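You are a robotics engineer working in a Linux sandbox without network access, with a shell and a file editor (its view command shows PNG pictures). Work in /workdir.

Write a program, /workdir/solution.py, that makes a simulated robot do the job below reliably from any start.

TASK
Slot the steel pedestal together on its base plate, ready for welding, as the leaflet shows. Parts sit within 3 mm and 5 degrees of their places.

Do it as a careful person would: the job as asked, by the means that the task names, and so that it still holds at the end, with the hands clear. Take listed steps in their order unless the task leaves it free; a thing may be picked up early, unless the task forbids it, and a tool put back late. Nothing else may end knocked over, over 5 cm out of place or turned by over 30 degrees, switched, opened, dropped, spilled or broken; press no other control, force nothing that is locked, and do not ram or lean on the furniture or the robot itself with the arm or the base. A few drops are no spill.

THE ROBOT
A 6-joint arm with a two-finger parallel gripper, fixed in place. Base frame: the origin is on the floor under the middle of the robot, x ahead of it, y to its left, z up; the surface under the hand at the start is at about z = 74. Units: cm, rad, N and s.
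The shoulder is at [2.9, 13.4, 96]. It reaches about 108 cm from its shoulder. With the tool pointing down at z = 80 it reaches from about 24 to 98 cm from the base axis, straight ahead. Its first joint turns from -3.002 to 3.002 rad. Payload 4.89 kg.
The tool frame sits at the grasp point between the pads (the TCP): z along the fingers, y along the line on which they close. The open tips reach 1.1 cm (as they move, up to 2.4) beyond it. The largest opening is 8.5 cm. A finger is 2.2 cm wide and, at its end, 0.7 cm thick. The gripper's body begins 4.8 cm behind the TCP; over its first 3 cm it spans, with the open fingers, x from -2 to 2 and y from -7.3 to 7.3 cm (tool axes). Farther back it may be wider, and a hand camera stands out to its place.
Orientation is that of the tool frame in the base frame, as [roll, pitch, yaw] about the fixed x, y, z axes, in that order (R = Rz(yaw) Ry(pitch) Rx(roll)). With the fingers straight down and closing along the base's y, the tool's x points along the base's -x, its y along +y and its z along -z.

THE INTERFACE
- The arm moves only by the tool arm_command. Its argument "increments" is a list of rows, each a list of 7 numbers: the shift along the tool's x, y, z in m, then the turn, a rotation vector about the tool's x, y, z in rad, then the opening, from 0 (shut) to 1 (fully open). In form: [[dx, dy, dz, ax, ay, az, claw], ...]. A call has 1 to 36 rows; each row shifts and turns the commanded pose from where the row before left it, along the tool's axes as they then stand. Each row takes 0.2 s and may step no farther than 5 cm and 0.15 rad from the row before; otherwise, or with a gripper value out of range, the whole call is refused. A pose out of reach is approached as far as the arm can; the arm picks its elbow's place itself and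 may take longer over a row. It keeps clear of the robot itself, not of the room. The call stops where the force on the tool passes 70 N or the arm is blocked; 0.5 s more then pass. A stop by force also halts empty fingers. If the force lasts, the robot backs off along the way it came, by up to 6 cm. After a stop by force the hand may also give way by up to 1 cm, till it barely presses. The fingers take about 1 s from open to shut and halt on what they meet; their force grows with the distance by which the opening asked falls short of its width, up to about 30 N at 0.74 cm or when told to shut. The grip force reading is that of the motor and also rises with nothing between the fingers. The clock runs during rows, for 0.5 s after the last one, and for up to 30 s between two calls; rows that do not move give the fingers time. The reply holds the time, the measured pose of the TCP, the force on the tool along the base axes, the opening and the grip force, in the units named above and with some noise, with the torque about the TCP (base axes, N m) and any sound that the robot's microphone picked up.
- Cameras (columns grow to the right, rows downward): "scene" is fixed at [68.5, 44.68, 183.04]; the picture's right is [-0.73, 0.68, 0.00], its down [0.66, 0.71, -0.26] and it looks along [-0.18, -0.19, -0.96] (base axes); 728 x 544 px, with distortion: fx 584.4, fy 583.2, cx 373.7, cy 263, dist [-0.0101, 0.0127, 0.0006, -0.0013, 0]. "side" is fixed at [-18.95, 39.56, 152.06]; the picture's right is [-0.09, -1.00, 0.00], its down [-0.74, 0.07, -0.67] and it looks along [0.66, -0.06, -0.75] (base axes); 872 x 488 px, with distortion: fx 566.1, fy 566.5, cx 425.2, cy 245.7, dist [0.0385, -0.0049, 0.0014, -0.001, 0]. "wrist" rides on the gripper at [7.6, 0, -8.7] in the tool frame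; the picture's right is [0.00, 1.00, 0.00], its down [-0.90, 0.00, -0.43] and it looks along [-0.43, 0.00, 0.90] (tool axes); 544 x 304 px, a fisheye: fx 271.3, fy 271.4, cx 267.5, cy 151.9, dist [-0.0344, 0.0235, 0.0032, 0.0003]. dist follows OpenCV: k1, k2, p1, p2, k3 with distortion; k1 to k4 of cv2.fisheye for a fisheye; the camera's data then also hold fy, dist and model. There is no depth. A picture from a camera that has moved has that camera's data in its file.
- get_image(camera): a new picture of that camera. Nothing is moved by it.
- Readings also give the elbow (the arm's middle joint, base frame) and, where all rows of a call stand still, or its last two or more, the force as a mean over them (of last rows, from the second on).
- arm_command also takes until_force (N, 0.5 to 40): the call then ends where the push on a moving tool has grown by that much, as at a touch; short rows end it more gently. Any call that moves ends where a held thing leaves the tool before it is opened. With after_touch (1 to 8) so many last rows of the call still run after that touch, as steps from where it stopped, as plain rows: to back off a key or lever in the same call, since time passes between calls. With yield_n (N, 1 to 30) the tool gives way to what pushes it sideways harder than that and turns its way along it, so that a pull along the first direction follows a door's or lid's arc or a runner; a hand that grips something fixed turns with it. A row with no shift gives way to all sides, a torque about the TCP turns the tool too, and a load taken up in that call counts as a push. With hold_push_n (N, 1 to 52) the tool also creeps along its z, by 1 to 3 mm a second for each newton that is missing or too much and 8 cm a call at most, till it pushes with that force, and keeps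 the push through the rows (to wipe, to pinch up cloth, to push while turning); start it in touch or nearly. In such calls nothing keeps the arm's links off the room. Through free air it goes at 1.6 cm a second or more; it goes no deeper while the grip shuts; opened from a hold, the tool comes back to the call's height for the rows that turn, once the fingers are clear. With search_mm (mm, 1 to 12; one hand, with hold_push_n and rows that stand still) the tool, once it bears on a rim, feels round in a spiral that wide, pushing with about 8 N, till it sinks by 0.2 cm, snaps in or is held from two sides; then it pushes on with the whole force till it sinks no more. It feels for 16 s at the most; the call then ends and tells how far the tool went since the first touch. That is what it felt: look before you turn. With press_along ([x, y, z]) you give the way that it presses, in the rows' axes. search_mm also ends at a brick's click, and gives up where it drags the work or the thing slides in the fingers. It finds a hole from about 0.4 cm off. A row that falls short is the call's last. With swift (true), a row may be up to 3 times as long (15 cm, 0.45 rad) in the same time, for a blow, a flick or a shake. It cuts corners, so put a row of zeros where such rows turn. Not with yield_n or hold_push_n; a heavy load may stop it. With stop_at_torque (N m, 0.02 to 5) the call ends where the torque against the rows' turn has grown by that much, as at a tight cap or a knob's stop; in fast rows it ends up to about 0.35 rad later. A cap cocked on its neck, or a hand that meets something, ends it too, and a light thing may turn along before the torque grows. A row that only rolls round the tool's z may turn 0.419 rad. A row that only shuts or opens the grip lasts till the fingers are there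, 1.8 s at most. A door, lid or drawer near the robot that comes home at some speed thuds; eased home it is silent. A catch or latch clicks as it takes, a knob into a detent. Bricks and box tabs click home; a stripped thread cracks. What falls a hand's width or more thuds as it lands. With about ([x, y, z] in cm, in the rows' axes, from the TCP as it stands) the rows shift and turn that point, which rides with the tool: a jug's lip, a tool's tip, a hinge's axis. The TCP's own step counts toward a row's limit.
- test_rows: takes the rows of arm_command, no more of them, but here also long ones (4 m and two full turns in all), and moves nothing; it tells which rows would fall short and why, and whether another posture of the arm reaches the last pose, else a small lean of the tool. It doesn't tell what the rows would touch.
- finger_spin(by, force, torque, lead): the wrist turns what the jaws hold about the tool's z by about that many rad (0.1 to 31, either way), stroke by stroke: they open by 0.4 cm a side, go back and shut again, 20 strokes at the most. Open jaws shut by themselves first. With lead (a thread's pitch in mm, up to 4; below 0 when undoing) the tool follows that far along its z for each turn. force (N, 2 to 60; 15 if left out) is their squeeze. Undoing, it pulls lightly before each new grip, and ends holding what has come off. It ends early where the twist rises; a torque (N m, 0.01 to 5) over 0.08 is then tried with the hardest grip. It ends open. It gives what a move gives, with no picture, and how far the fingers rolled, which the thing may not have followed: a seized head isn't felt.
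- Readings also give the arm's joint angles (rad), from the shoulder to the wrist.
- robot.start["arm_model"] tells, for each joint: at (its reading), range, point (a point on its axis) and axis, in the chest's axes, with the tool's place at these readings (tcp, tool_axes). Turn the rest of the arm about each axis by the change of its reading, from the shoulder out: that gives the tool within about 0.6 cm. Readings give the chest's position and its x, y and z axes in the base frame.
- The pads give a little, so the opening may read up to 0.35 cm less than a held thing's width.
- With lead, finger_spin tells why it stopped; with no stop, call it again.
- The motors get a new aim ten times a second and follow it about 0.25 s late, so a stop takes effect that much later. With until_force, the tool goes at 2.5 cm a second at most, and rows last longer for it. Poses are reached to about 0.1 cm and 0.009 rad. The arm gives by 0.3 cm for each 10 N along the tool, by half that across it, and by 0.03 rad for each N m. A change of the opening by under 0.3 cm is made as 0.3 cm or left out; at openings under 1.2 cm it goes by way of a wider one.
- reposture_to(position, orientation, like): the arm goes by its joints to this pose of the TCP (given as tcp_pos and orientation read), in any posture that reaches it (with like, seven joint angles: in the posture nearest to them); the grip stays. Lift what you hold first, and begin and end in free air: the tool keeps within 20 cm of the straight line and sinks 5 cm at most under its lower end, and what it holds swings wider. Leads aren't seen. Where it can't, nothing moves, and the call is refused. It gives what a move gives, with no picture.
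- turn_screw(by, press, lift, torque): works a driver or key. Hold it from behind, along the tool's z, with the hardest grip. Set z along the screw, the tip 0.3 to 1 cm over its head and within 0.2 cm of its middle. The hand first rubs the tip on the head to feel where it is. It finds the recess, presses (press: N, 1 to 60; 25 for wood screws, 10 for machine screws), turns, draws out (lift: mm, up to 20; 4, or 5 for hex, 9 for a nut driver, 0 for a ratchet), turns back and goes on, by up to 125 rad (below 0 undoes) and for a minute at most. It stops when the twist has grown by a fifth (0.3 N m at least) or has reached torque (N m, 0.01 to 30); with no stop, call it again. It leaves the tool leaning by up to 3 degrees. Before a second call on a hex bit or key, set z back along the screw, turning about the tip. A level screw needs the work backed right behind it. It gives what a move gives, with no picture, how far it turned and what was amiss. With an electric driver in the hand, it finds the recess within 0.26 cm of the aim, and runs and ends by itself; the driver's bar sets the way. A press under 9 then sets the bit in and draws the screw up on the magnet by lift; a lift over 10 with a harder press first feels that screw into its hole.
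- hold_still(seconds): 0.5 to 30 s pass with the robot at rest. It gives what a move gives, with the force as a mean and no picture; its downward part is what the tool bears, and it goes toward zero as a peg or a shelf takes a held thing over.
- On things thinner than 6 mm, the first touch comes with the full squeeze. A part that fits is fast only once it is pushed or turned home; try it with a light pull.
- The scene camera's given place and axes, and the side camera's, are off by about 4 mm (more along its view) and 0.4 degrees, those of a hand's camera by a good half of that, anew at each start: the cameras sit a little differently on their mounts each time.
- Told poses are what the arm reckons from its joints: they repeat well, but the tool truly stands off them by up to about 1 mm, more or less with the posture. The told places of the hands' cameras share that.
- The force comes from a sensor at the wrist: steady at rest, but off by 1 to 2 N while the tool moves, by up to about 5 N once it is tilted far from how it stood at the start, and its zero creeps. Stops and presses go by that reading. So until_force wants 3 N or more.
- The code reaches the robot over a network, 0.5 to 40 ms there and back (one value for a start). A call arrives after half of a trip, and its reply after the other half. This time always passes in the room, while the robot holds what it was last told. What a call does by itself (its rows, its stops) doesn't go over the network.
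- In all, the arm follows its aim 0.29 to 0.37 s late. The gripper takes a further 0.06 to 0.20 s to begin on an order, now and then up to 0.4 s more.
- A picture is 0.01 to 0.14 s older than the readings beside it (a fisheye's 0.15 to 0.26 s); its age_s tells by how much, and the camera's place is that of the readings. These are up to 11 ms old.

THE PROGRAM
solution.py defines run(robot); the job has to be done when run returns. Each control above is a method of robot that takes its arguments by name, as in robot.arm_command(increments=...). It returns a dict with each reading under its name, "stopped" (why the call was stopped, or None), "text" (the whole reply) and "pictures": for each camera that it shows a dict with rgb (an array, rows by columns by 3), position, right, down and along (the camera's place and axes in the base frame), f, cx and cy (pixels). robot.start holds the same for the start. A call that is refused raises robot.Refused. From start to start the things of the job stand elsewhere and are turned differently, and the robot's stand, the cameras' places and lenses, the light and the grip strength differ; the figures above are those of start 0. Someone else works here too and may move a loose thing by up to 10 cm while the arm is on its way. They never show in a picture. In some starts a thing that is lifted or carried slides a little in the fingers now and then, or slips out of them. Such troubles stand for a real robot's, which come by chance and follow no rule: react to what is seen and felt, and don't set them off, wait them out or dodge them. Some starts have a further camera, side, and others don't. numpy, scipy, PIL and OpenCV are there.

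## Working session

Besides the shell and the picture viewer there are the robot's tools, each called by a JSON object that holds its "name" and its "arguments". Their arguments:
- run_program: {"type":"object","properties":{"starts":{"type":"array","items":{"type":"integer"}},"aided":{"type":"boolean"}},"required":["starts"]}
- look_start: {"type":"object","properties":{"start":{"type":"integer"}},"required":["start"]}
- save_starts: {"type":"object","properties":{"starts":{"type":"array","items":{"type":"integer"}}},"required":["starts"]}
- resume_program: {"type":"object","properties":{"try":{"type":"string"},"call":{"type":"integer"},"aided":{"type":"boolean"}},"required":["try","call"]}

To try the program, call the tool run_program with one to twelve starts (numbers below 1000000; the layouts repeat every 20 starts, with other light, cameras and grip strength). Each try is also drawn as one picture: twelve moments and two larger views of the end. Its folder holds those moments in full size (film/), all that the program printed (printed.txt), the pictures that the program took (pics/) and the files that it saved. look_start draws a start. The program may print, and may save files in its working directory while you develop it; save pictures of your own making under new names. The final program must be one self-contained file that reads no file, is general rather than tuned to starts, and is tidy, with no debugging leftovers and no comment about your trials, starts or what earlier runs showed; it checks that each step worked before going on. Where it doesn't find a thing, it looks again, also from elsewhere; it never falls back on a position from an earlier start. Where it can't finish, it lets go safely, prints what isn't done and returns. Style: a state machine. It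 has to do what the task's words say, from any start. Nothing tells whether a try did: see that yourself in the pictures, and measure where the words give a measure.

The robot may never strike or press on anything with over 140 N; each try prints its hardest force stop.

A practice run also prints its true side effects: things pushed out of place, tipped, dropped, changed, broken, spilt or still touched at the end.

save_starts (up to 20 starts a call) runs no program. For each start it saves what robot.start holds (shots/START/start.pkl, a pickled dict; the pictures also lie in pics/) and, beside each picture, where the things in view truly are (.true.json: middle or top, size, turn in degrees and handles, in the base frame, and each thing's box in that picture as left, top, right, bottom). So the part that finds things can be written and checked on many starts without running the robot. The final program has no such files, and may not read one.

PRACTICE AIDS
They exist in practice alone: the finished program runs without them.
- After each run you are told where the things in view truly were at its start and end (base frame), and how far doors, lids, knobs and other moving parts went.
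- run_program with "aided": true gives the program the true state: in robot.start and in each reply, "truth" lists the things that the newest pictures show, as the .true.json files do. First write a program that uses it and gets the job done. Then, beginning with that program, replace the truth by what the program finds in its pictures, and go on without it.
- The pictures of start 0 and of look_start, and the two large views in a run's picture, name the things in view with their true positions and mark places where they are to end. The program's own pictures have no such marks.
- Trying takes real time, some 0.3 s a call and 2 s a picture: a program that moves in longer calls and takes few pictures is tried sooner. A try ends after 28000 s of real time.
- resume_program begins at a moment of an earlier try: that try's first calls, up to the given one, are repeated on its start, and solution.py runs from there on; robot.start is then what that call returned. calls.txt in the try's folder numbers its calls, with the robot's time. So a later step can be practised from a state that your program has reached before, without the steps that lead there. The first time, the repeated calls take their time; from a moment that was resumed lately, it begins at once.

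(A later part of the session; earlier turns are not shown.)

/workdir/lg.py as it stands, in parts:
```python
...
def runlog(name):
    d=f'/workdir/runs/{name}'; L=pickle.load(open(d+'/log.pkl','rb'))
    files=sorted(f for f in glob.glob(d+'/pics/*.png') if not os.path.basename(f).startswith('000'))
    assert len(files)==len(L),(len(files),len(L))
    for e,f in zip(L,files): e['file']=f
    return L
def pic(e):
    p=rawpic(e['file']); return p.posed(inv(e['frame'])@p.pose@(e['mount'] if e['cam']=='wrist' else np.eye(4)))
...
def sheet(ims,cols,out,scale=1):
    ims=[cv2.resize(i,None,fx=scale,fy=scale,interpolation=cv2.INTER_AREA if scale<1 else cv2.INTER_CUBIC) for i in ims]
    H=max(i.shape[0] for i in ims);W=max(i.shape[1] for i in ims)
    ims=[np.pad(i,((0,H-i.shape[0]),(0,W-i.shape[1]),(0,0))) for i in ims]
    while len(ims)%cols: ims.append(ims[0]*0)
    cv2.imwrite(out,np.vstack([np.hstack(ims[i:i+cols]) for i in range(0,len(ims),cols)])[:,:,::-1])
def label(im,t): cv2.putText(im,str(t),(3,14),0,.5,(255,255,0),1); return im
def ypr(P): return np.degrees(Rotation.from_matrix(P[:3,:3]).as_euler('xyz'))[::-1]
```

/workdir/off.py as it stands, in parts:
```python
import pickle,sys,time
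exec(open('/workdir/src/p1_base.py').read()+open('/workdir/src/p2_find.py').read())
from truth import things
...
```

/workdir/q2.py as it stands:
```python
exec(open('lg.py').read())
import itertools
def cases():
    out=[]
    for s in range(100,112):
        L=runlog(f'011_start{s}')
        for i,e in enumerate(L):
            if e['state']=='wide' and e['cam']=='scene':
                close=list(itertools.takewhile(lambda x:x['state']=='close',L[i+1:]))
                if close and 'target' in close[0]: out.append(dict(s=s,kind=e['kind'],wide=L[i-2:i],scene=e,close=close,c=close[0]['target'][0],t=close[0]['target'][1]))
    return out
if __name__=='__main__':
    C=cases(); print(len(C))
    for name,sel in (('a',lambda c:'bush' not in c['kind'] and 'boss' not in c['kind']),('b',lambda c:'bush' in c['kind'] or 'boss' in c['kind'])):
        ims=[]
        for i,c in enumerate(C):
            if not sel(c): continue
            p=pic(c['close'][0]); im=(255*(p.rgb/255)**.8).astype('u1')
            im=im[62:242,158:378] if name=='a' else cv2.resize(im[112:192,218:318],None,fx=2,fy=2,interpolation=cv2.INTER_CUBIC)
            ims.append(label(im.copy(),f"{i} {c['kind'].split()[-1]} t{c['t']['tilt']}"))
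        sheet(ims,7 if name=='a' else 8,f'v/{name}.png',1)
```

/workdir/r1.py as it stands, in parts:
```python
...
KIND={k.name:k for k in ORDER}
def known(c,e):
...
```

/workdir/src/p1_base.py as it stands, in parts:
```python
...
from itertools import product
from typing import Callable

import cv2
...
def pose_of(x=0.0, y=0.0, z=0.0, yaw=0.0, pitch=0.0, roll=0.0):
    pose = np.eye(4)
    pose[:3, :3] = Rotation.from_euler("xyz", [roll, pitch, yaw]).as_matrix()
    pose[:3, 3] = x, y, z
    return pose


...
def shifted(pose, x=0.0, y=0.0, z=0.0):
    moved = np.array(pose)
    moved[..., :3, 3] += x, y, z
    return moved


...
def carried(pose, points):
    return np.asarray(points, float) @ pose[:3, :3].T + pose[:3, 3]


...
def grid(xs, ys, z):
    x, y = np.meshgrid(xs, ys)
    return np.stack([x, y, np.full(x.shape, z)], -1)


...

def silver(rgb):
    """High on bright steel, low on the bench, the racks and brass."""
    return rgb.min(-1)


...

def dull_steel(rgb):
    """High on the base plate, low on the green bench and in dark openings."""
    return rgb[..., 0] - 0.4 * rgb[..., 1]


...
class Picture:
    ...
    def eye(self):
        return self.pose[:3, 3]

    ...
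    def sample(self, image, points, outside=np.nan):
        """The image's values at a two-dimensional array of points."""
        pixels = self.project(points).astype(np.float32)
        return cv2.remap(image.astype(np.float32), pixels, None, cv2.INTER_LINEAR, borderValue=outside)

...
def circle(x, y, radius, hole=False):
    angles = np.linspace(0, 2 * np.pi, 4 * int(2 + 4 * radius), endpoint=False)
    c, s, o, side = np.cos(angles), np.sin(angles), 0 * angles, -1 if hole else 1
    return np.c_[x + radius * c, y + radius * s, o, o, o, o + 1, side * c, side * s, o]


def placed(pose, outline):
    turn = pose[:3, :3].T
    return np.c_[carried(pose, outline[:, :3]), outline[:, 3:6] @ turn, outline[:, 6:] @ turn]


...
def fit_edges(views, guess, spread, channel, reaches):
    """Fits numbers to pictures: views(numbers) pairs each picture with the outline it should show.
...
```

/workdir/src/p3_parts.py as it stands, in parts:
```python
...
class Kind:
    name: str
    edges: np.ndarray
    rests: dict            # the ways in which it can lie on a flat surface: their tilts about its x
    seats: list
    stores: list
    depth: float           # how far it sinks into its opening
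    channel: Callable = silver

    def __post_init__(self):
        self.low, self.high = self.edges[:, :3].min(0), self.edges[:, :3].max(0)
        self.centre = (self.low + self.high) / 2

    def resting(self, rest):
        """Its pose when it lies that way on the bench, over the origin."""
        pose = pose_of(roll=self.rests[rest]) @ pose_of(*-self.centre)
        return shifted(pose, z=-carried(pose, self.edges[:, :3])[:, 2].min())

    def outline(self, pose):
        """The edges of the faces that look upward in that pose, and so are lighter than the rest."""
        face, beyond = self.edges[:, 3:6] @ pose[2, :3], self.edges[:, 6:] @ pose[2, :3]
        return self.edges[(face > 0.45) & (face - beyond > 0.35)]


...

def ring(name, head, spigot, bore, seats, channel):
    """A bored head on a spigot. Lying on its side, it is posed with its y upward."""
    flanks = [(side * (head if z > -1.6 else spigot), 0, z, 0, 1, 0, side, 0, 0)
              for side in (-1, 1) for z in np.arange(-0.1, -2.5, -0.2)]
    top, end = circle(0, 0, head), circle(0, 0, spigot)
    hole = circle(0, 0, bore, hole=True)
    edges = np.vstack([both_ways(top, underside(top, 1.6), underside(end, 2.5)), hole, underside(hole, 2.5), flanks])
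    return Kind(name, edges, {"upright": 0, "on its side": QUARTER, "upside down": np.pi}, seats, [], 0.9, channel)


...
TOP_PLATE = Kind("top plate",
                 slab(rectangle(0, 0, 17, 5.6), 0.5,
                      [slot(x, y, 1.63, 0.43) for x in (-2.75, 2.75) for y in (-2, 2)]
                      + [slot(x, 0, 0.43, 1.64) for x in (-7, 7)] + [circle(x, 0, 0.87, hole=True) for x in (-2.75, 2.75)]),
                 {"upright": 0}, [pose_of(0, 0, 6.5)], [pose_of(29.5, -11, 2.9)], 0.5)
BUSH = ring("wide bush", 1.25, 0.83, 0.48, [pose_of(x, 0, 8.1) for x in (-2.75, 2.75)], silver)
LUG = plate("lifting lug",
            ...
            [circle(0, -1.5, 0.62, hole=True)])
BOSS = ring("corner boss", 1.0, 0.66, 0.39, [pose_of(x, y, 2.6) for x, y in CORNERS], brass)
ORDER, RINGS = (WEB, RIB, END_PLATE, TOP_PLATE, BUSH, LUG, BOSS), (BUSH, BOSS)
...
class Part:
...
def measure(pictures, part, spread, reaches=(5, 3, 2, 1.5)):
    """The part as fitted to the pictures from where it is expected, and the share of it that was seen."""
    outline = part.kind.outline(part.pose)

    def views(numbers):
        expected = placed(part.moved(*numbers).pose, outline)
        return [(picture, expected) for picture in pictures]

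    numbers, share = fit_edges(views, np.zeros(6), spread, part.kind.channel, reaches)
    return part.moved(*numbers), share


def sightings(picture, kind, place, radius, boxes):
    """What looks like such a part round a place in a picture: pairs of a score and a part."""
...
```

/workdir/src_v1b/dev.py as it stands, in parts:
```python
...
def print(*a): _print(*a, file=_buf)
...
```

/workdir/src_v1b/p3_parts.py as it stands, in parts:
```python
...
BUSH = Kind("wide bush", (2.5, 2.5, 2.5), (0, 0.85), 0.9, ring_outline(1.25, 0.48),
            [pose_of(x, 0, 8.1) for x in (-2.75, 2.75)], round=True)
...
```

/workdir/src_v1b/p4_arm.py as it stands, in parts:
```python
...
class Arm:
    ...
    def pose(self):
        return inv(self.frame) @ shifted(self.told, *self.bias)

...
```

```bash
cd /workdir && cat > r2.py <<'EOF'
exec(open('r1.py').read().split("if __name__=='__main__':\n  for")[0])
rng=np.random.default_rng(0)
for i,c in enumerate(C):
    k=KIND[c['kind']]; t0=time.time()
    P=[pic(e) for e in c['close']]
    B=known(c,c['close'][0]); lvl=0.7
    if c['c'][2]>5.5: lvl=6.3; B=[]
    place=np.array([*(c['c'][:2]+rng.uniform(-1,1,2)),lvl])
    S=sorted((s for p in P for s in sightings(p,k,place,3,B)),key=lambda s:-s[0])
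    out=[]
    for rest in k.rests:
        R=[]
        for s,q in [x for x in S if x[1].rest==rest][:3]:
            f,share=measure(P,q,(1,1,1,.2,.1,.1))
            R.append((share,s,f))
        if R:
            share,s,f=max(R,key=lambda r:r[0])
            out.append((share,f"{rest[:5]} {share:.2f} s{s:.2f} d{(f.middle-c['c']).round(2)} t{np.degrees(np.arccos(f.pose[2,2])):.0f}"))
    print(i,c['kind'].split()[-1],c['t']['tilt'],len(P),' | '.join(o for _,o in sorted(out,reverse=True)),round(time.time()-t0,1))
EOF
python3 r2.py
```

```text
0 rib 89 3 flat 0.95 s0.73 d[ 0.   -0.07 -0.05] t89 | uprig 0.25 s0.33 d[ 2.06 -0.96  2.25] t8 2.1
1 rib 0 3 uprig 0.92 s0.58 d[-0.01 -0.05 -0.1 ] t1 | flat 0.16 s0.23 d[ 0.74 -3.98 -2.12] t93 2.1
2 rib 86 3 flat 1.00 s0.82 d[-0.05 -0.07 -0.08] t87 | uprig 0.24 s0.25 d[-1.65 -0.16  1.82] t5 2.2
3 plate 90 3 flat 1.00 s0.81 d[-0.   -0.11 -0.07] t90 | uprig 0.46 s0.49 d[-1.85  1.37  3.82] t4 1.4
4 plate 90 3 flat 0.88 s0.82 d[-0.02 -0.1  -0.  ] t91 | uprig 0.20 s0.33 d[ 2.13 -1.71  1.58] t3 1.4
5 plate 14 3 uprig 0.92 s0.52 d[ 0.02 -0.06  0.02] t13 1.5
6 rib 0 3 uprig 0.95 s0.61 d[ 0.1   0.02 -0.05] t1 | flat 0.15 s0.22 d[ 3.55 -0.91 -1.59] t89 2.1
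7 rib 0 3 uprig 0.95 s0.60 d[ 0.12  0.04 -0.07] t1 | flat 0.24 s0.23 d[-0.11 -2.5  -1.78] t76 2.1
8 rib 90 3 flat 0.97 s0.85 d[ 0.12  0.02 -0.04] t89 | uprig 0.21 s0.30 d[ 2.12 -0.09  1.62] t4 2.1
9 plate 90 3 flat 1.00 s0.81 d[ 0.09 -0.03 -0.  ] t90 | uprig 0.44 s0.38 d[0.17 2.53 2.17] t1 1.4
10 plate 90 3 flat 1.00 s0.85 d[-0.02  0.05  0.02] t90 | uprig 0.23 s0.32 d[1.33 0.65 2.09] t1 1.4
11 plate 0 3 uprig 1.00 s0.61 d[ 0.16 -0.06  0.08] t1 1.5
12 bush 180 3 upsid 0.50 s0.24 d[-0.02 -0.01  0.07] t178 | uprig 0.34 s0.25 d[-0.01 -0.06 -0.75] t1 | on it 0.19 s0.22 d[0.58 1.33 0.2 ] t88 1.4
13 rib 0 3 uprig 0.81 s0.41 d[ 0.09 -0.03 -0.01] t0 | flat 0.36 s0.26 d[-0.02  2.56 -2.47] t87 2.2
14 rib 98 3 flat 0.96 s0.78 d[ 0.02 -0.01 -0.  ] t98 | uprig 0.28 s0.33 d[ 2.12 -0.98  1.88] t2 2.1
15 rib 0 3 uprig 0.75 s0.59 d[ 0.04  0.01 -0.02] t0 | flat 0.38 s0.36 d[ 3.35 -2.86 -1.91] t88 2.1
16 plate 77 3 flat 0.95 s0.53 d[ 0.   -0.06  0.02] t77 | uprig 0.32 s0.41 d[-3.86  1.21  2.23] t0 1.3
17 plate 90 3 flat 0.99 s0.86 d[ 0.02 -0.06  0.02] t90 | uprig 0.24 s0.34 d[ 1.94 -3.52  1.88] t2 1.3
18 plate 5 3 uprig 0.91 s0.62 d[ 0.07 -0.02  0.07] t5 1.4
19 bush 0 3 uprig 0.99 s0.91 d[ 0.13 -0.01  0.03] t1 | upsid 0.59 s0.54 d[0.14 0.01 0.9 ] t178 | on it 0.33 s0.59 d[-0.41  0.39 -1.24] t94 1.3
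20 lug 0 3 uprig 0.93 s0.75 d[ 0.09 -0.05  0.03] t0 | flat 0.12 s0.29 d[ 1.8   0.24 -2.61] t92 0.9
21 lug 0 3 uprig 0.83 s0.66 d[0.1  0.02 0.02] t0 | flat 0.23 s0.35 d[-1.41  0.59 -0.57] t91 0.9
22 boss 67 3 on it 0.63 s0.71 d[ 0.14 -0.18  0.02] t84 | uprig 0.45 s0.59 d[-0.14  0.32 -0.97] t1 | upsid 0.40 s0.45 d[-0.12  0.28 -0.02] t177 0.9
23 boss 90 3 on it 0.68 s0.70 d[ 0.08 -0.08  0.19] t92 | upsid 0.26 s0.42 d[0.46 0.24 0.79] t178 | uprig 0.20 s0.63 d[ 0.14 -0.37  0.92] t2 1.0
24 boss 90 3 on it 0.74 s0.71 d[0.07 0.04 0.03] t90 | uprig 0.42 s0.59 d[ 0.36 -0.25 -0.37] t2 | upsid 0.38 s0.46 d[-0.26  0.1   0.09] t174 1.0
25 bush 180 3 upsid 0.88 s0.75 d[-0.07 -0.04  0.05] t179 | uprig 0.76 s0.64 d[-0.06 -0.03 -0.85] t1 | on it 0.39 s0.52 d[0.03 0.15 0.42] t87 1.3
26 bush 0 3 uprig 1.00 s0.87 d[-0.11 -0.06 -0.02] t1 | upsid 0.60 s0.53 d[-0.09 -0.07  0.86] t178 | on it 0.32 s0.53 d[-0.34  0.32  0.1 ] t86 1.3
27 lug 0 3 uprig 0.81 s0.67 d[-0.07 -0.09 -0.11] t0 | flat 0.22 s0.33 d[ 2.07  1.53 -1.02] t89 0.9
28 lug 0 3 uprig 0.90 s0.71 d[-0.08 -0.09 -0.06] t0 | flat 0.16 s0.29 d[ 0.03  1.5  -3.37] t90 0.8
29 boss 90 3 on it 0.77 s0.72 d[-0.1   0.02 -0.08] t91 | upsid 0.45 s0.44 d[ 0.44 -0.09 -0.09] t178 | uprig 0.29 s0.65 d[-0.2  -0.62  0.41] t5 0.9
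30 boss 0 3 uprig 0.53 s0.59 d[-0.16  0.09 -0.19] t1 | upsid 0.31 s0.57 d[-0.48  0.35 -0.09] t176 | on it 0.27 s0.68 d[-0.14  1.16 -1.05] t91 1.1
31 boss 180 3 uprig 0.53 s0.73 d[-0.15  0.11 -0.77] t3 | upsid 0.50 s0.73 d[-0.16  0.11 -0.06] t177 | on it 0.35 s0.66 d[ 0.17 -0.45  0.19] t92 1.0
32 boss 90 3 on it 0.69 s0.64 d[-0.24  0.01 -0.1 ] t92 | uprig 0.46 s0.43 d[ 0.26  0.1  -0.83] t2 | upsid 0.42 s0.55 d[0.33 0.11 0.02] t176 1.0
33 bush 180 3 upsid 0.88 s0.73 d[-0.05 -0.09  0.1 ] t179 | uprig 0.43 s0.63 d[-0.05 -0.63  0.22] t1 | on it 0.40 s0.55 d[-0.52 -0.51  0.36] t93 1.3
34 bush 90 3 on it 0.73 s0.61 d[-0.1  -0.13  0.08] t88 | upsid 0.33 s0.50 d[ 0.1  -0.52  0.89] t174 | uprig 0.28 s0.37 d[-1.41 -3.53  0.17] t4 1.3
35 lug 90 3 flat 1.00 s0.82 d[-0.06 -0.07  0.  ] t90 | uprig 0.17 s0.37 d[ 1.3  -0.02  1.82] t0 0.9
36 lug 92 3 flat 0.99 s0.83 d[-0.03 -0.01  0.01] t91 | uprig 0.21 s0.39 d[-0.26 -1.04  1.73] t1 0.9
37 boss 180 3 uprig 0.72 s0.76 d[-0.04 -0.06 -0.69] t4 | upsid 0.65 s0.73 d[-0.06 -0.13  0.18] t179 | on it 0.37 s0.64 d[-0.16 -0.78  0.47] t89 1.0
38 boss 0 3 uprig 0.71 s0.90 d[-0.02  0.06 -0.18] t1 | upsid 0.39 s0.56 d[0.   0.3  0.23] t175 | on it 0.35 s0.61 d[ 0.2   0.11 -0.4 ] t87 1.1
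39 boss 90 3 on it 0.75 s0.75 d[-0.01  0.05 -0.07] t91 | upsid 0.39 s0.58 d[-0.29 -0.25  0.23] t177 | uprig 0.29 s0.68 d[-0.01 -0.49 -0.06] t0 0.9
40 boss 90 3 on it 0.84 s0.73 d[ 0.    0.04 -0.11] t90 | upsid 0.48 s0.52 d[ 0.36 -0.2   0.41] t179 | uprig 0.21 s0.69 d[-0.24 -0.42  0.94] t1 1.0
41 web 90 3 flat 0.85 s0.67 d[0.02 0.06 0.07] t91 | uprig 0.13 s0.17 d[0.49 0.36 1.86] t7 2.9
42 web 90 3 flat 0.92 s0.69 d[0.04 0.12 0.03] t91 | uprig 0.12 s0.19 d[1.62 0.41 1.86] t1 2.8
43 bush 0 3 uprig 0.98 s0.86 d[0.08 0.07 0.06] t1 | upsid 0.60 s0.53 d[0.09 0.09 0.95] t179 | on it 0.29 s0.51 d[0.01 0.28 0.73] t88 1.3
44 bush 0 3 uprig 0.97 s0.91 d[ 0.05  0.04 -0.01] t2 | upsid 0.58 s0.53 d[0.07 0.07 0.85] t178 | on it 0.26 s0.58 d[0.37 0.41 0.2 ] t96 1.3
45 lug 113 3 flat 0.99 s0.83 d[0.05 0.04 0.06] t108 | uprig 0.23 s0.43 d[-0.67 -0.92  1.31] t1 0.9
46 lug 90 3 flat 1.00 s0.86 d[ 0.01  0.12 -0.01] t90 | uprig 0.16 s0.44 d[1.19 0.03 0.65] t1 0.9
47 boss 0 3 uprig 0.83 s0.91 d[ 0.11  0.03 -0.  ] t3 | upsid 0.56 s0.43 d[0.07 0.09 0.83] t174 | on it 0.39 s0.64 d[-0.03  0.24  1.04] t89 1.0
48 boss 90 3 on it 0.73 s0.71 d[ 0.11 -0.05  0.14] t95 | upsid 0.33 s0.48 d[-0.22  0.1   0.42] t175 | uprig 0.23 s0.57 d[-0.7  -0.12  0.66] t2 1.0
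49 boss 90 3 on it 0.72 s0.69 d[-0.    0.    0.06] t93 | upsid 0.30 s0.48 d[0.51 0.16 0.67] t173 | uprig 0.30 s0.58 d[ 0.17 -0.27  0.72] t2 1.0
50 boss 90 3 on it 0.77 s0.74 d[ 0.16 -0.01  0.1 ] t92 | upsid 0.45 s0.52 d[ 0.05  0.72 -0.18] t176 | uprig 0.44 s0.63 d[ 0.09  0.64 -0.88] t1 1.0
51 bush 0 3 uprig 0.93 s0.70 d[ 0.03  0.01 -0.03] t1 | upsid 0.52 s0.47 d[0.05 0.01 0.84] t178 | on it 0.34 s0.39 d[ 0.11 -0.03  1.04] t90 1.4
52 bush 90 3 on it 0.65 s0.67 d[-0.04  0.17 -0.17] t88 | upsid 0.41 s0.42 d[ 0.11 -0.35  0.58] t173 | uprig 0.38 s0.33 d[ 0.09 -0.77  0.41] t2 1.3
53 lug 90 3 flat 1.00 s0.83 d[ 0.11 -0.04  0.03] t90 | uprig 0.36 s0.41 d[0.41 3.19 2.51] t4 0.9
54 lug 90 3 flat 1.00 s0.88 d[ 0.05 -0.06 -0.06] t90 | uprig 0.28 s0.54 d[ 1.24 -0.93  0.52] t3 0.8
55 boss 180 3 upsid 0.62 s0.68 d[0.09 0.04 0.01] t176 | uprig 0.60 s0.80 d[ 0.12  0.02 -0.66] t4 | on it 0.39 s0.64 d[ 0.02 -0.18  0.03] t81 0.9
56 boss 91 3 on it 0.76 s0.74 d[ 0.09  0.07 -0.13] t91 | upsid 0.46 s0.47 d[ 0.    0.01 -0.31] t177 | uprig 0.43 s0.59 d[-0.12 -0.11 -0.86] t3 1.0
57 boss 0 3 uprig 0.81 s0.91 d[ 0.11 -0.01 -0.12] t2 | upsid 0.51 s0.59 d[ 0.1 -0.   0.8] t175 | on it 0.38 s0.55 d[ 0.3 -0.3  0.3] t93 0.9
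58 boss 90 3 on it 0.79 s0.73 d[ 0.14 -0.05  0.01] t94 | uprig 0.39 s0.59 d[-0.28 -0.54  0.54] t1 | upsid 0.29 s0.57 d[-0.06 -0.4   0.55] t178 0.9
59 bush 90 3 on it 0.69 s0.64 d[ 0.07 -0.   -0.24] t90 | upsid 0.38 s0.42 d[-0.05 -0.23  0.26] t177 | uprig 0.35 s0.45 d[-0.1  -0.61  0.12] t4 1.3
60 bush 90 3 on it 0.74 s0.64 d[-0.15  0.03 -0.16] t91 | upsid 0.40 s0.44 d[ 0.14 -0.35  0.54] t178 | uprig 0.36 s0.30 d[ 0.16 -0.33 -0.41] t3 1.4
61 lug 90 3 flat 1.00 s0.81 d[-0.05 -0.09  0.  ] t90 | uprig 0.19 s0.38 d[-0.02 -1.42  1.84] t2 1.0
62 lug 90 3 flat 0.92 s0.80 d[-0.   -0.11 -0.03] t90 | uprig 0.23 s0.43 d[ 0.79 -1.39  1.58] t2 0.9
63 boss 90 3 on it 0.77 s0.71 d[-0.07 -0.   -0.15] t91 | upsid 0.46 s0.44 d[-0.61 -0.08  0.04] t178 | uprig 0.44 s0.44 d[-0.52 -0.13 -0.65] t1 1.0
64 boss 90 3 on it 0.74 s0.70 d[-0.09  0.02 -0.18] t89 | upsid 0.44 s0.50 d[ 0.21 -0.25  0.3 ] t177 | uprig 0.41 s0.62 d[ 0.19 -0.27 -0.5 ] t1 1.0
65 boss 180 3 uprig 0.63 s0.75 d[-0.03 -0.12 -0.92] t2 | upsid 0.53 s0.74 d[-0.04 -0.16 -0.01] t179 | on it 0.37 s0.62 d[-0.03  0.02  0.33] t91 1.0
66 boss 0 3 uprig 0.58 s0.89 d[-0.1   0.02 -0.26] t2 | upsid 0.43 s0.55 d[-0.11  0.02  0.57] t176 | on it 0.35 s0.68 d[ 0.2  -0.11 -0.06] t91 1.1
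67 bush 180 3 upsid 0.90 s0.76 d[0.06 0.03 0.04] t179 | on it 0.43 s0.58 d[0.25 0.17 0.38] t88 | uprig 0.36 s0.66 d[ 0.72 -0.48  0.85] t2 1.3
```

```bash
cd /workdir && cat > r3.py <<'EOF'
exec(open('r1.py').read().split("if __name__=='__main__':\n  for")[0])
rng=np.random.default_rng(0)
CH={'red':lambda r:r[...,0],'2r-b':lambda r:1.5*r[...,0]-0.5*r[...,2],'r-g':lambda r:r[...,0]-0.4*r[...,1]}
for i,c in enumerate(C):
    k=KIND[c['kind']]
    if k not in RINGS: continue
    P=[pic(e) for e in c['close']]
    B=known(c,c['close'][0]); lvl=0.7
    if c['c'][2]>5.5: lvl=6.3; B=[]
    place=np.array([*(c['c'][:2]+rng.uniform(-1,1,2)),lvl])
    ch0=k.channel
    S=sorted((s for p in P for s in sightings(p,k,place,3,B)),key=lambda s:-s[0])
    line=[]
    for n,ch in CH.items():
      k.channel=ch; out=[]
      for rest in k.rests:
        R=[]
        for s,q in [x for x in S if x[1].rest==rest][:3]:
            f,share=measure(P,q,(1,1,1,.2,.1,.1))
            R.append((share,s,f))
        if R:
            share,s,f=max(R,key=lambda r:r[0])
            out.append((share,f"{rest[:4]} {share:.2f}",f))
      out.sort(key=lambda o:-o[0]); f=out[0][2]
      line.append(f"{out[0][1]} {out[1][1]} d{(f.middle-c['c']).round(2)} t{np.degrees(np.arccos(f.pose[2,2])):.0f}")
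    k.channel=ch0
    print(i,c['kind'].split()[-1],c['t']['tilt'],' | '.join(line))
EOF
python3 r3.py
```

```text
12 bush 180 upsi 0.49 upri 0.35 d[-0.02 -0.    0.07] t178 | upsi 0.48 upri 0.35 d[-0.01  0.    0.07] t178 | upsi 0.47 upri 0.33 d[-0.01 -0.    0.08] t178
19 bush 0 upri 0.99 upsi 0.36 d[ 0.13 -0.02  0.03] t1 | upri 1.00 upsi 0.37 d[ 0.13 -0.02  0.03] t1 | upri 1.00 upsi 0.57 d[ 0.13 -0.01  0.03] t1
22 boss 67 on i 0.51 upsi 0.37 d[ 0.14 -0.2   0.  ] t82 | on i 0.61 upri 0.43 d[ 0.11 -0.23  0.05] t82 | on i 0.52 upri 0.36 d[ 0.09 -0.3   0.11] t86
23 boss 90 on i 0.71 upsi 0.31 d[ 0.06 -0.03  0.06] t94 | on i 0.72 upsi 0.39 d[ 0.07 -0.05  0.09] t94 | on i 0.72 upsi 0.29 d[ 0.07 -0.05  0.09] t94
24 boss 90 on i 0.68 upri 0.39 d[ 0.03 -0.01 -0.01] t91 | on i 0.72 upri 0.43 d[ 0.04 -0.01  0.02] t90 | on i 0.68 upri 0.37 d[ 0.04 -0.02  0.02] t91
25 bush 180 upsi 0.88 upri 0.74 d[-0.07 -0.03  0.06] t180 | upsi 0.88 upri 0.75 d[-0.07 -0.04  0.06] t180 | upsi 0.88 upri 0.74 d[-0.07 -0.03  0.05] t180
26 bush 0 upri 1.00 upsi 0.60 d[-0.11 -0.06 -0.02] t2 | upri 1.00 upsi 0.60 d[-0.12 -0.06 -0.01] t2 | upri 0.99 upsi 0.59 d[-0.11 -0.06 -0.02] t2
29 boss 90 on i 0.68 upsi 0.37 d[-0.11  0.06 -0.1 ] t92 | on i 0.72 upsi 0.40 d[-0.11  0.05 -0.11] t92 | on i 0.70 upsi 0.40 d[-0.11  0.08 -0.11] t92
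30 boss 0 upri 1.00 upsi 0.60 d[-0.12  0.07 -0.07] t1 | upri 1.00 upsi 0.58 d[-0.11  0.07 -0.07] t1 | upri 0.99 upsi 0.58 d[-0.12  0.07 -0.07] t1
31 boss 180 upsi 0.80 upri 0.67 d[-0.14  0.05  0.13] t177 | upsi 0.78 upri 0.67 d[-0.14  0.05  0.11] t178 | upsi 0.79 upri 0.66 d[-0.14  0.05  0.12] t178
32 boss 90 on i 0.76 upsi 0.40 d[-0.26  0.01 -0.02] t94 | on i 0.77 upsi 0.42 d[-0.25  0.01 -0.04] t93 | on i 0.73 upsi 0.39 d[-0.27  0.02 -0.02] t94
33 bush 180 upsi 0.89 upri 0.44 d[-0.05 -0.09  0.09] t179 | upsi 0.89 upri 0.42 d[-0.05 -0.09  0.09] t179 | upsi 0.88 upri 0.77 d[-0.05 -0.09  0.09] t179
34 bush 90 on i 0.76 upsi 0.32 d[-0.11 -0.14  0.1 ] t87 | on i 0.76 upsi 0.32 d[-0.11 -0.14  0.1 ] t87 | on i 0.75 upsi 0.31 d[-0.11 -0.13  0.1 ] t88
37 boss 180 upsi 0.91 upri 0.67 d[-0.06 -0.11  0.11] t179 | upsi 0.91 upri 0.68 d[-0.06 -0.12  0.12] t179 | upsi 0.90 upri 0.67 d[-0.06 -0.11  0.11] t180
38 boss 0 upri 0.98 upsi 0.59 d[-0.04  0.02 -0.09] t2 | upri 0.99 upsi 0.60 d[-0.03  0.02 -0.1 ] t1 | upri 0.98 upsi 0.60 d[-0.03  0.02 -0.09] t2
39 boss 90 on i 0.65 upsi 0.38 d[-0.07  0.1  -0.07] t88 | on i 0.75 upsi 0.44 d[-0.06  0.08 -0.07] t88 | on i 0.73 upsi 0.40 d[-0.07  0.09 -0.07] t88
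40 boss 90 on i 0.68 upsi 0.30 d[ 0.02  0.03 -0.08] t90 | on i 0.77 upsi 0.42 d[ 0.01  0.03 -0.08] t90 | on i 0.70 upsi 0.36 d[ 0.01  0.05 -0.09] t90
43 bush 0 upri 0.99 upsi 0.62 d[0.09 0.07 0.06] t1 | upri 0.99 upsi 0.62 d[0.09 0.07 0.06] t1 | upri 0.99 upsi 0.62 d[0.09 0.07 0.05] t1
44 bush 0 upri 0.97 upsi 0.58 d[ 0.05  0.04 -0.01] t2 | upri 0.97 upsi 0.58 d[ 0.05  0.04 -0.01] t1 | upri 0.97 upsi 0.58 d[ 0.05  0.04 -0.01] t1
47 boss 0 upri 1.00 upsi 0.58 d[0.06 0.05 0.02] t2 | upri 1.00 upsi 0.59 d[0.07 0.01 0.01] t4 | upri 1.00 upsi 0.59 d[0.05 0.05 0.01] t2
48 boss 90 on i 0.68 upsi 0.40 d[ 0.13 -0.03  0.1 ] t96 | on i 0.72 upsi 0.39 d[ 0.1  -0.05  0.1 ] t96 | on i 0.63 upsi 0.39 d[ 0.14 -0.05  0.14] t95
49 boss 90 on i 0.55 upsi 0.28 d[ 0.12 -0.08  0.12] t95 | on i 0.71 upri 0.33 d[ 0.12 -0.08  0.15] t94 | on i 0.57 upsi 0.31 d[ 0.11 -0.07  0.13] t94
50 boss 90 on i 0.74 upri 0.36 d[ 0.11  0.07 -0.08] t93 | on i 0.76 upsi 0.40 d[ 0.12  0.05 -0.05] t93 | on i 0.74 upsi 0.37 d[ 0.11  0.04 -0.04] t93
51 bush 0 upri 0.93 upsi 0.56 d[ 0.04  0.01 -0.03] t1 | upri 0.93 upsi 0.56 d[ 0.03  0.02 -0.04] t1 | upri 0.93 upsi 0.53 d[ 0.02  0.02 -0.06] t1
52 bush 90 on i 0.63 upsi 0.38 d[-0.05  0.18 -0.17] t87 | on i 0.65 upsi 0.42 d[-0.03  0.15 -0.16] t87 | on i 0.67 upsi 0.41 d[-0.02  0.15 -0.16] t88
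55 boss 180 upsi 0.93 upri 0.48 d[0.1  0.01 0.06] t179 | upsi 0.92 upri 0.69 d[0.1  0.01 0.05] t179 | upsi 0.93 upri 0.69 d[0.1  0.   0.04] t179
56 boss 91 on i 0.75 upsi 0.40 d[ 0.06  0.12 -0.14] t90 | on i 0.83 upsi 0.44 d[ 0.06  0.12 -0.14] t91 | on i 0.76 upsi 0.38 d[ 0.05  0.13 -0.14] t90
57 boss 0 upri 0.98 upsi 0.56 d[ 0.08 -0.04 -0.  ] t3 | upri 0.99 upsi 0.60 d[ 0.09 -0.03 -0.01] t2 | upri 0.98 upsi 0.54 d[ 0.09 -0.03 -0.01] t2
58 boss 90 on i 0.69 upsi 0.38 d[ 0.1  -0.04 -0.07] t94 | on i 0.78 upsi 0.46 d[ 0.11 -0.04 -0.05] t94 | on i 0.79 upsi 0.40 d[ 0.11 -0.05 -0.04] t94
59 bush 90 on i 0.60 upri 0.37 d[ 0.09  0.   -0.21] t90 | on i 0.59 upsi 0.41 d[ 0.09  0.01 -0.21] t90 | on i 0.59 upsi 0.39 d[ 0.08  0.03 -0.22] t90
60 bush 90 on i 0.73 upsi 0.38 d[-0.15  0.02 -0.16] t91 | on i 0.71 upsi 0.38 d[-0.14  0.02 -0.16] t91 | on i 0.69 upsi 0.38 d[-0.12 -0.04 -0.12] t91
63 boss 90 on i 0.70 upsi 0.38 d[-0.07  0.01 -0.09] t92 | on i 0.74 upsi 0.44 d[-0.05  0.   -0.08] t93 | on i 0.71 upsi 0.37 d[-0.06  0.02 -0.1 ] t92
64 boss 90 on i 0.73 upsi 0.36 d[-0.09  0.03 -0.18] t89 | on i 0.76 upsi 0.42 d[-0.1   0.02 -0.17] t90 | on i 0.74 upsi 0.35 d[-0.1   0.04 -0.17] t90
65 boss 180 upsi 0.88 upri 0.66 d[-0.04 -0.16  0.04] t179 | upsi 0.85 upri 0.64 d[-0.03 -0.16  0.03] t179 | upsi 0.88 upri 0.66 d[-0.03 -0.16  0.02] t179
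66 boss 0 upri 1.00 upsi 0.60 d[-0.03 -0.07 -0.07] t1 | upri 1.00 upsi 0.60 d[-0.02 -0.07 -0.08] t0 | upri 1.00 upsi 0.60 d[-0.03 -0.07 -0.07] t1
67 bush 180 upsi 0.89 on i 0.41 d[0.05 0.04 0.03] t179 | upsi 0.89 on i 0.41 d[0.05 0.04 0.03] t180 | upsi 0.89 on i 0.38 d[0.05 0.04 0.03] t179
```

```bash
cd /workdir && python3 - <<'EOF'
import re
s=open('src/p1_base.py').read()
a=s.index('def silver'); b=s.index('def dull_steel')
s=s[:a]+'''def bright_metal(rgb):
    """High on the steel and brass parts, low on the bench and the racks."""
    return np.maximum(1.25 * rgb[..., 0] - 0.25 * rgb[..., 2], 0)


'''+s[b:]
s=s.replace("from typing import Callable\n","")
open('src/p1_base.py','w').write(s)
s=open('src/p3_parts.py').read()
s=s.replace("    channel: Callable = silver\n","").replace(", seats, channel):",", seats):").replace(", 0.9, channel)",", 0.9)").replace(", silver)",")").replace(", brass)",")").replace("part.kind.channel","bright_metal").replace("kind.channel","bright_metal")
open('src/p3_parts.py','w').write(s)
EOF
cat > r4.py <<'EOF'
exec(open('lg.py').read())
from collections import defaultdict
KIND={k.name:k for k in ORDER}
R=defaultdict(list)
def tru(e,k,exp):
    c=[carried(inv(e['frame']),t['centre']) for t in e['truth'] if k.name in t['name']]
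    return min(c,key=lambda q:norm(q-exp)) if c else exp+9
for name in sorted(os.listdir('runs')):
    if not name.startswith('010'): continue
    L=runlog(name)
    for i,e in enumerate(L):
        if e['cam']!='wrist' or not e['kind']: continue
        k=KIND[e['kind']]; p=pic(e)
        if e['state']=='approach' and L[i-1]['state']=='approach' and L[i+1]['state']=='grasp':
            P=e['part'] if k in RINGS else min(k.stores,key=lambda s:norm(s[:3,3]-e['part'][:3,3]))
            q,sh=measure([p],Part(k,P),(.5,.5,0,.03,0,0))
            R['approach',k.name].append([sh,*(q.middle-tru(e,k,q.middle))[:2],*(q.middle-Part(k,P).middle)[:2],ypr(inv(P)@q.pose)[0]])
        if e['state']=='inspect':
            P=min(k.seats,key=lambda s:norm(s[:2,3]-e['tcp'][:2,3]))
            q,sh=measure([p],Part(k,P),(.5,.5,0,.03,0,0))
            if norm(tru(e,k,q.middle)-Part(k,P).middle)<.3: R['inspect',k.name].append([sh,*(q.middle-Part(k,P).middle)[:2],ypr(inv(P)@q.pose)[0]])
        if e['state']=='carry':
            n,sh=fit_edges(lambda n:[(p,placed(pose_of(n[0],n[1],1,n[2]),BASE_BORDER))],[0,0,0],[.5,.5,.05],dull_steel,(5,3,2,1.5))
            R['base',k.name].append([sh,n[0],n[1],np.degrees(n[2])])
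            if k in RINGS or k is TOP_PLATE:
                part=Part(k,e['tcp']@e['held']); q,sh=measure([p],part,(.3,.3,.5,.01,.05,.05) if k is TOP_PLATE else (.3,.3,.5,0,0,0))
                R['held',k.name].append([sh,*(q.middle-tru(e,k,q.middle)),*(inv(e['tcp'])[:3,:3]@(q.middle-part.middle)),*ypr(inv(part.pose)@q.pose)])
for key in sorted(R):
    a=np.array(R[key]); print(key,len(a),'share',np.percentile(a[:,0],[0,10,50]).round(2),'mean',np.median(a[:,1:],0).round(2),'sd',a[:,1:].std(0).round(2),'max',abs(a[:,1:]).max(0).round(2))
EOF
python3 r4.py
```

```text
('approach', 'corner boss') 48 share [0.56 0.66 0.81] mean [-0.01 -0.07 -0.01 -0.02 -0.  ] sd [0.09 0.08 0.02 0.04 0.  ] max [0.24 0.16 0.07 0.12 0.  ]
('approach', 'cross rib') 36 share [0.74 0.82 0.9 ] mean [-0.07 -0.02 -0.04  0.02 -0.02] sd [0.19 0.06 0.19 0.03 0.12] max [0.76 0.14 0.85 0.08 0.31]
('approach', 'end plate') 24 share [0.93 1.   1.  ] mean [-0.03 -0.04 -0.01  0.   -0.03] sd [0.08 0.07 0.02 0.03 0.17] max [0.16 0.14 0.05 0.07 0.42]
('approach', 'lifting lug') 24 share [0.5  0.68 0.81] mean [-0.   -0.01 -0.    0.01 -0.01] sd [0.15 0.07 0.12 0.04 0.27] max [0.35 0.16 0.35 0.07 0.66]
('approach', 'long web') 24 share [0.79 0.8  0.82] mean [-0.03 -0.03 -0.03  0.   -0.04] sd [0.1  0.07 0.03 0.03 0.07] max [0.22 0.16 0.08 0.05 0.19]
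('approach', 'top plate') 12 share [0.95 0.98 0.99] mean [ 0.01  0.01  0.01  0.01 -0.01] sd [0.09 0.07 0.04 0.02 0.02] max [0.2  0.13 0.11 0.06 0.05]
('approach', 'wide bush') 24 share [0.62 0.73 0.88] mean [ 0.   -0.07 -0.02 -0.03 -0.  ] sd [0.08 0.08 0.02 0.03 0.  ] max [0.2  0.16 0.05 0.07 0.  ]
('base', 'corner boss') 47 share [0.34 0.48 0.68] mean [-0.02 -0.03  0.02] sd [0.04 0.11 0.21] max [0.1  0.32 0.42]
('base', 'cross rib') 39 share [0.84 0.87 0.89] mean [ 0.01 -0.01  0.01] sd [0.07 0.1  0.16] max [0.38 0.28 0.51]
('base', 'end plate') 26 share [0.79 0.81 0.84] mean [-0.01 -0.02 -0.01] sd [0.03 0.09 0.2 ] max [0.07 0.28 0.52]
('base', 'lifting lug') 32 share [0.64 0.74 0.78] mean [-0.01 -0.05  0.01] sd [0.04 0.11 0.2 ] max [0.09 0.29 0.55]
('base', 'long web') 24 share [0.38 0.43 0.47] mean [0.   0.01 0.  ] sd [0.03 0.02 0.05] max [0.11 0.04 0.13]
('base', 'top plate') 12 share [0.35 0.35 0.38] mean [ 0.01 -0.01 -0.05] sd [0.04 0.1  0.19] max [0.08 0.27 0.52]
('base', 'wide bush') 24 share [0.47 0.61 0.66] mean [-0.   -0.02  0.  ] sd [0.03 0.09 0.18] max [0.07 0.26 0.53]
('held', 'corner boss') 47 share [0.56 0.61 0.67] mean [ 0.08  0.17 -0.2  -0.15  0.    0.18 -0.   -0.   -0.  ] sd [0.15 0.21 0.25 0.23 0.03 0.24 0.   0.   0.  ] max [0.36 0.59 0.75 0.58 0.08 0.7  0.   0.   0.  ]
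('held', 'top plate') 12 share [0.82 0.84 0.88] mean [-0.   -0.02  0.01  0.    0.01  0.02 -0.   -0.04 -0.12] sd [0.09 0.06 0.03 0.02 0.01 0.05 0.12 0.82 0.18] max [0.22 0.1  0.07 0.04 0.05 0.19 0.27 2.99 0.42]
('held', 'wide bush') 24 share [0.4  0.58 0.68] mean [-0.04 -0.02 -0.06 -0.01  0.01 -0.01 -0.   -0.    0.  ] sd [0.08 0.08 0.07 0.06 0.02 0.1  0.   0.   0.  ] max [0.16 0.19 0.2  0.25 0.05 0.41 0.   0.   0.  ]
('inspect', 'corner boss') 41 share [0.61 0.69 0.86] mean [ 0.02 -0.05  0.  ] sd [0.06 0.08 0.  ] max [0.19 0.3  0.  ]
('inspect', 'cross rib') 30 share [0.8  0.88 0.92] mean [ 0.01 -0.   -0.06] sd [0.03 0.07 0.17] max [0.05 0.32 0.47]
('inspect', 'end plate') 21 share [1. 1. 1.] mean [ 0.01 -0.01 -0.01] sd [0.03 0.07 0.17] max [0.09 0.23 0.35]
('inspect', 'lifting lug') 19 share [0.56 0.64 0.75] mean [ 0.01 -0.01 -0.36] sd [0.06 0.14 0.3 ] max [0.11 0.56 0.82]
('inspect', 'long web') 24 share [0.45 0.48 0.6 ] mean [ 0.03  0.02 -0.06] sd [0.06 0.04 0.23] max [0.17 0.1  0.86]
('inspect', 'top plate') 11 share [0.71 0.77 0.83] mean [0.   0.01 0.01] sd [0.02 0.06 0.19] max [0.04 0.18 0.44]
('inspect', 'wide bush') 22 share [0.55 0.65 0.72] mean [ 0.   -0.07  0.  ] sd [0.05 0.07 0.  ] max [0.16 0.27 0.  ]
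```

```bash
cd /workdir && cat > r5.py <<'EOF'
exec(open('lg.py').read())
from collections import defaultdict
KIND={k.name:k for k in ORDER}
R=defaultdict(list)
def tru(e,k,exp):
    c=[carried(inv(e['frame']),t['centre']) for t in e['truth'] if k.name in t['name']]
    return min(c,key=lambda q:norm(q-exp)) if c else exp+9
for name in sorted(os.listdir('runs')):
    if not name.startswith('010'): continue
    L=runlog(name); out=[]
    for i,e in enumerate(L):
        if e['cam']!='wrist' or not e['kind']: continue
        k=KIND[e['kind']]; p=pic(e)
        if e['state']=='carry':
            n,sh=fit_edges(lambda n:[(p,placed(pose_of(n[0],n[1],1,n[2]),BASE_BORDER))],[0,0,0],[.5,.5,.05],dull_steel,(5,3,2,1.5))
            out.append(f"{k.name.split()[-1][:2]}{n[0]*100:.0f},{n[1]*100:.0f},{n[2]*1000:.0f}")
        if k in RINGS and (e['state']=='approach' and L[i-1]['state']=='approach' and L[i+1]['state']=='grasp' or e['state']=='grasp'):
            P=e['part'].copy(); t=tru(e,k,P[:3,3]); P[2,3]=t[2]+1.25
            r0=1.25 if k is BUSH else 1.0
            n,sh=fit_edges(lambda n:[(p,placed(shifted(P,n[0],n[1]),np.vstack([circle(0,0,r0)+np.eye(9)[:3].sum(0)*np.c_[circle(0,0,r0)[:,6:],np.zeros((len(circle(0,0,r0)),6))]*n[2],(h:=circle(0,0,.39*r0,True))-np.c_[h[:,6:],np.zeros((len(h),6))]*n[3]])))],[0,0,0,0],[.3,.3,.2,.2],bright_metal,(5,3,2,1.5))
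            R[e['state'],k.name].append([sh,r0+n[2],.39*r0+n[3],P[2,3]])
    print(name[4:],' '.join(out))
for key in sorted(R):
    a=np.array(R[key]); print(key,len(a),'share',np.percentile(a[:,0],[0,10,50]).round(2),'mean',np.median(a[:,1:],0).round(3),'sd',a[:,1:].std(0).round(3))
EOF
python3 r5.py
```

```text
start10 we0,-1,0 we-3,-2,-1 ri8,-1,9 ri-4,1,-2 ri-5,-2,-1 pl-6,-4,-1 pl-5,-2,-1 pl-4,-5,2 bu-5,-2,2 bu-4,-3,2 lu-9,-5,2 lu-8,-5,2 bo-8,-5,2 bo-10,-3,1 bo-7,-6,1 bo-9,-6,2
start11 we3,4,-1 we0,3,-0 ri-2,2,7 ri2,-26,2 ri-0,-25,2 ri5,-26,-1 ri5,-26,-1 pl4,-27,-0 pl2,-24,-1 pl7,-24,-1 bu7,-24,-1 bu4,-25,0 lu6,-24,-1 lu6,-26,-1 lu4,-28,0 lu0,-28,-6 bo-0,-31,-7 bo4,-29,-7 bo-1,-31,-7 bo2,-32,-6
start12 we1,0,0 we2,-1,-1 ri3,-11,-9 ri2,-8,-9 pl3,-10,-9 pl2,-9,-9 pl3,-12,-9 pl2,-12,-9 pl6,-13,-9 bu3,-13,-9 bu3,-12,-9 lu2,-10,-9 lu-1,-10,-10 lu2,-11,-8 lu-7,-13,-6 bo-10,-13,-6 bo-8,-11,-5 bo-10,-14,-6 bo-10,-15,-7
start13 we-3,1,0 we0,2,1 ri1,-2,0 ri1,-1,1 ri-1,-1,1 pl-1,-1,1 pl-4,-0,1 pl8,-1,0 bu1,-1,1 bu1,-1,1 lu0,-4,4 lu-0,-2,0 bo-2,0,0 bo-1,2,0 bo-2,-1,-1 bo1,-2,1
start14 we3,-0,-0 we-0,2,0 ri1,2,0 ri1,1,-0 ri2,-3,0 pl-1,-2,1 pl-2,0,-0 pl1,-0,-1 bu-1,2,1 bu0,-1,1 lu-1,-2,1 lu-0,-1,1 bo-1,3,0 bo1,1,0 bo-2,2,-0 bo0,-2,1
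start2 we-11,1,0 we1,3,-0 ri1,0,-1 ri-1,-0,-0 ri1,-2,1 pl-1,-3,1 pl-1,-2,-1 pl4,0,2 bu-0,2,-0 bu-2,-3,-0 lu-1,-3,-0 lu1,1,-0 bo-0,-1,-1 bo0,-3,0 bo1,-1,-1
start3 we-1,4,2 we-2,1,1 ri2,-2,0 ri1,0,0 ri1,-2,1 pl-0,-1,3 pl-0,-2,-1 pl-2,1,-3 bu0,2,-1 bu0,-4,1 lu1,1,-1 lu2,-3,1 bo-1,1,1 bo-0,3,-1 bo-1,-2,-1 bo-4,2,2
start4 we3,-0,1 we4,-2,0 ri3,-3,1 ri38,1,-1 ri-5,-23,-2 ri-3,-28,0 ri-5,-27,-0 pl-3,-27,-1 pl-7,-28,-1 pl-4,-27,-0 bu-4,-25,-1 bu-4,-26,-1 lu-2,-26,-1 lu-5,-26,-1 lu-2,-27,-2 lu-7,-29,-2 bo-5,-25,-2 bo-1,-25,-3 bo-5,-30,-4 bo-2,-24,-1
start5 we0,4,1 we0,3,-0 ri1,1,-1 ri1,-0,0 ri1,-1,0 pl-1,-0,-0 pl-0,-2,-0 pl-0,-3,5 bu-2,-3,5 bu-2,-5,6 lu-1,-3,5 lu-6,-11,5 bo-2,-5,6 bo-2,-4,5 bo-5,-6,5 bo-1,-5,5
start6 we-2,0,-1 we-3,2,2 ri-2,-0,1 ri-3,-1,2 ri-3,1,2 pl-3,-1,3 pl-4,-1,1 pl-3,3,1 bu-5,-2,2 bu-2,1,-0 lu-4,-7,5 lu-4,-0,1 lu-2,-0,1 lu-6,-5,0 bo-4,-2,1 bo-3,4,1 bo-4,-2,-0 bo1,1,2
start8 we2,3,-2 we-1,1,-1 ri-1,1,0 ri-2,1,-0 ri1,-2,1 pl1,1,0 pl-3,0,1 pl4,2,-3 bu-1,1,0 bu2,0,-1 lu2,0,0 lu-3,2,1 bo-7,0,0 bo-3,-3,4 bo-5,-9,4 bo-4,-5,7
start9 we5,3,-1 we2,-0,-0 ri5,0,-0 ri3,-1,0 ri1,-3,1 pl3,-1,1 pl2,-0,1 pl0,1,-3 bu2,2,-0 bu1,3,-0 lu2,-1,1 lu0,3,0 bo4,10,7 bo-0,1,0 bo-0,-1,-0 bo2,0,0
('approach', 'corner boss') 48 share [0.81 0.88 0.94] mean [0.968 0.402 2.42 ] sd [0.021 0.026 0.015]
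('approach', 'wide bush') 24 share [0.82 0.86 0.95] mean [1.226 0.496 2.42 ] sd [0.014 0.019 0.015]
('grasp', 'corner boss') 48 share [0.72 0.81 0.97] mean [0.91  0.474 2.5  ] sd [0.018 0.022 0.051]
('grasp', 'wide bush') 24 share [0.7  0.72 0.95] mean [1.16  0.573 2.52 ] sd [0.029 0.039 0.049]
```

```bash
cd /workdir && cat > r6.py <<'EOF'
exec(open('lg.py').read())
L=runlog('010_start3'); ims=[]
sel=[e for e in L if e['state']=='approach' and e['kind']=='end plate'][:1]+[e for e in L if e['state']=='carry' and e['kind']=='end plate'][:1]+[e for e in L if e['state']=='approach' and e['kind']=='top plate'][:1]
for e in sel:
    p=pic(e); ys=np.arange(-8,8,0.03); zs=np.arange(4,-6,-0.03)
    Y,Z=np.meshgrid(ys,zs); pts=carried(e['tcp'],np.stack([np.full(Y.shape,1.1),Y,Z],-1))
    im=np.dstack([p.sample(p.rgb[...,i],pts,0) for i in range(3)]); im=(255*(im/255)**.55).astype('u1').copy()
    for y in range(-8,8): cv2.line(im,(int((y+8)/.03),0),(int((y+8)/.03),400),(255,0,0) if y==0 else (255,255,0),1)
    for z in range(-6,4): cv2.line(im,(0,int((4-z)/.03)),(600,int((4-z)/.03)),(255,0,0) if z==0 else (255,255,0),1)
    ims.append(label(im,f"w={e['width']}"))
sheet(ims,3,'v/c.png')
EOF
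python3 r6.py
```

```text
(no output)
```

View /workdir/v/c.png

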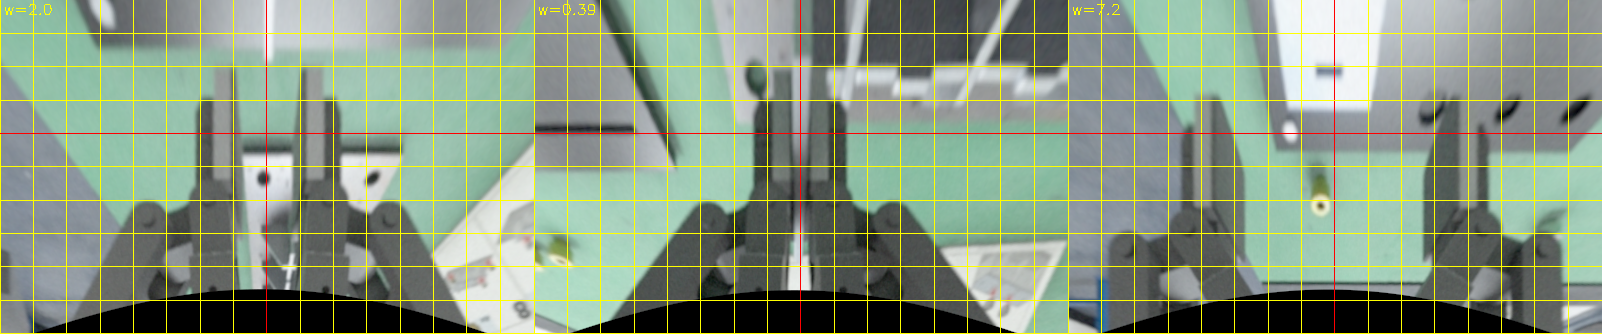

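```bash
cd /workdir && cat > r7.py <<'EOF'
exec(open('q2.py').read().split("if __name__")[0]); C=cases()
ims=[]
def rect(p,x0,x1,y0,y1,z):
    xs=np.arange(x0,x1,0.05); ys=np.arange(y1,y0,-0.05); pts=grid(xs,ys,z)
    im=np.dstack([p.sample(p.rgb[...,i],pts,0) for i in range(3)]); im=(255*(im/255)**.55).astype('u1').copy()
    for x in range(int(np.ceil(x0/5))*5,int(x1),5): cv2.line(im,(int((x-x0)/.05),0),(int((x-x0)/.05),900),(255,255,0),1); cv2.putText(im,str(x),(int((x-x0)/.05),12),0,.4,(255,0,0))
    for y in range(int(np.ceil(y0/5))*5,int(y1),5): cv2.line(im,(0,int((y1-y)/.05)),(900,int((y1-y)/.05)),(255,255,0),1); cv2.putText(im,str(y),(0,int((y1-y)/.05)),0,.4,(255,0,0))
    return im
ims=[rect(pic(C[54]['close'][0]),-42,-14,-18,12,1.6),rect(pic(C[63]['close'][0]),15,44,-18,12,1.6),rect(pic(C[32]['wide'][1]),15,44,-18,12,1.6)]
sheet(ims,3,'v/c.png',.9)
EOF
python3 r7.py
```

```text
(no output)
```

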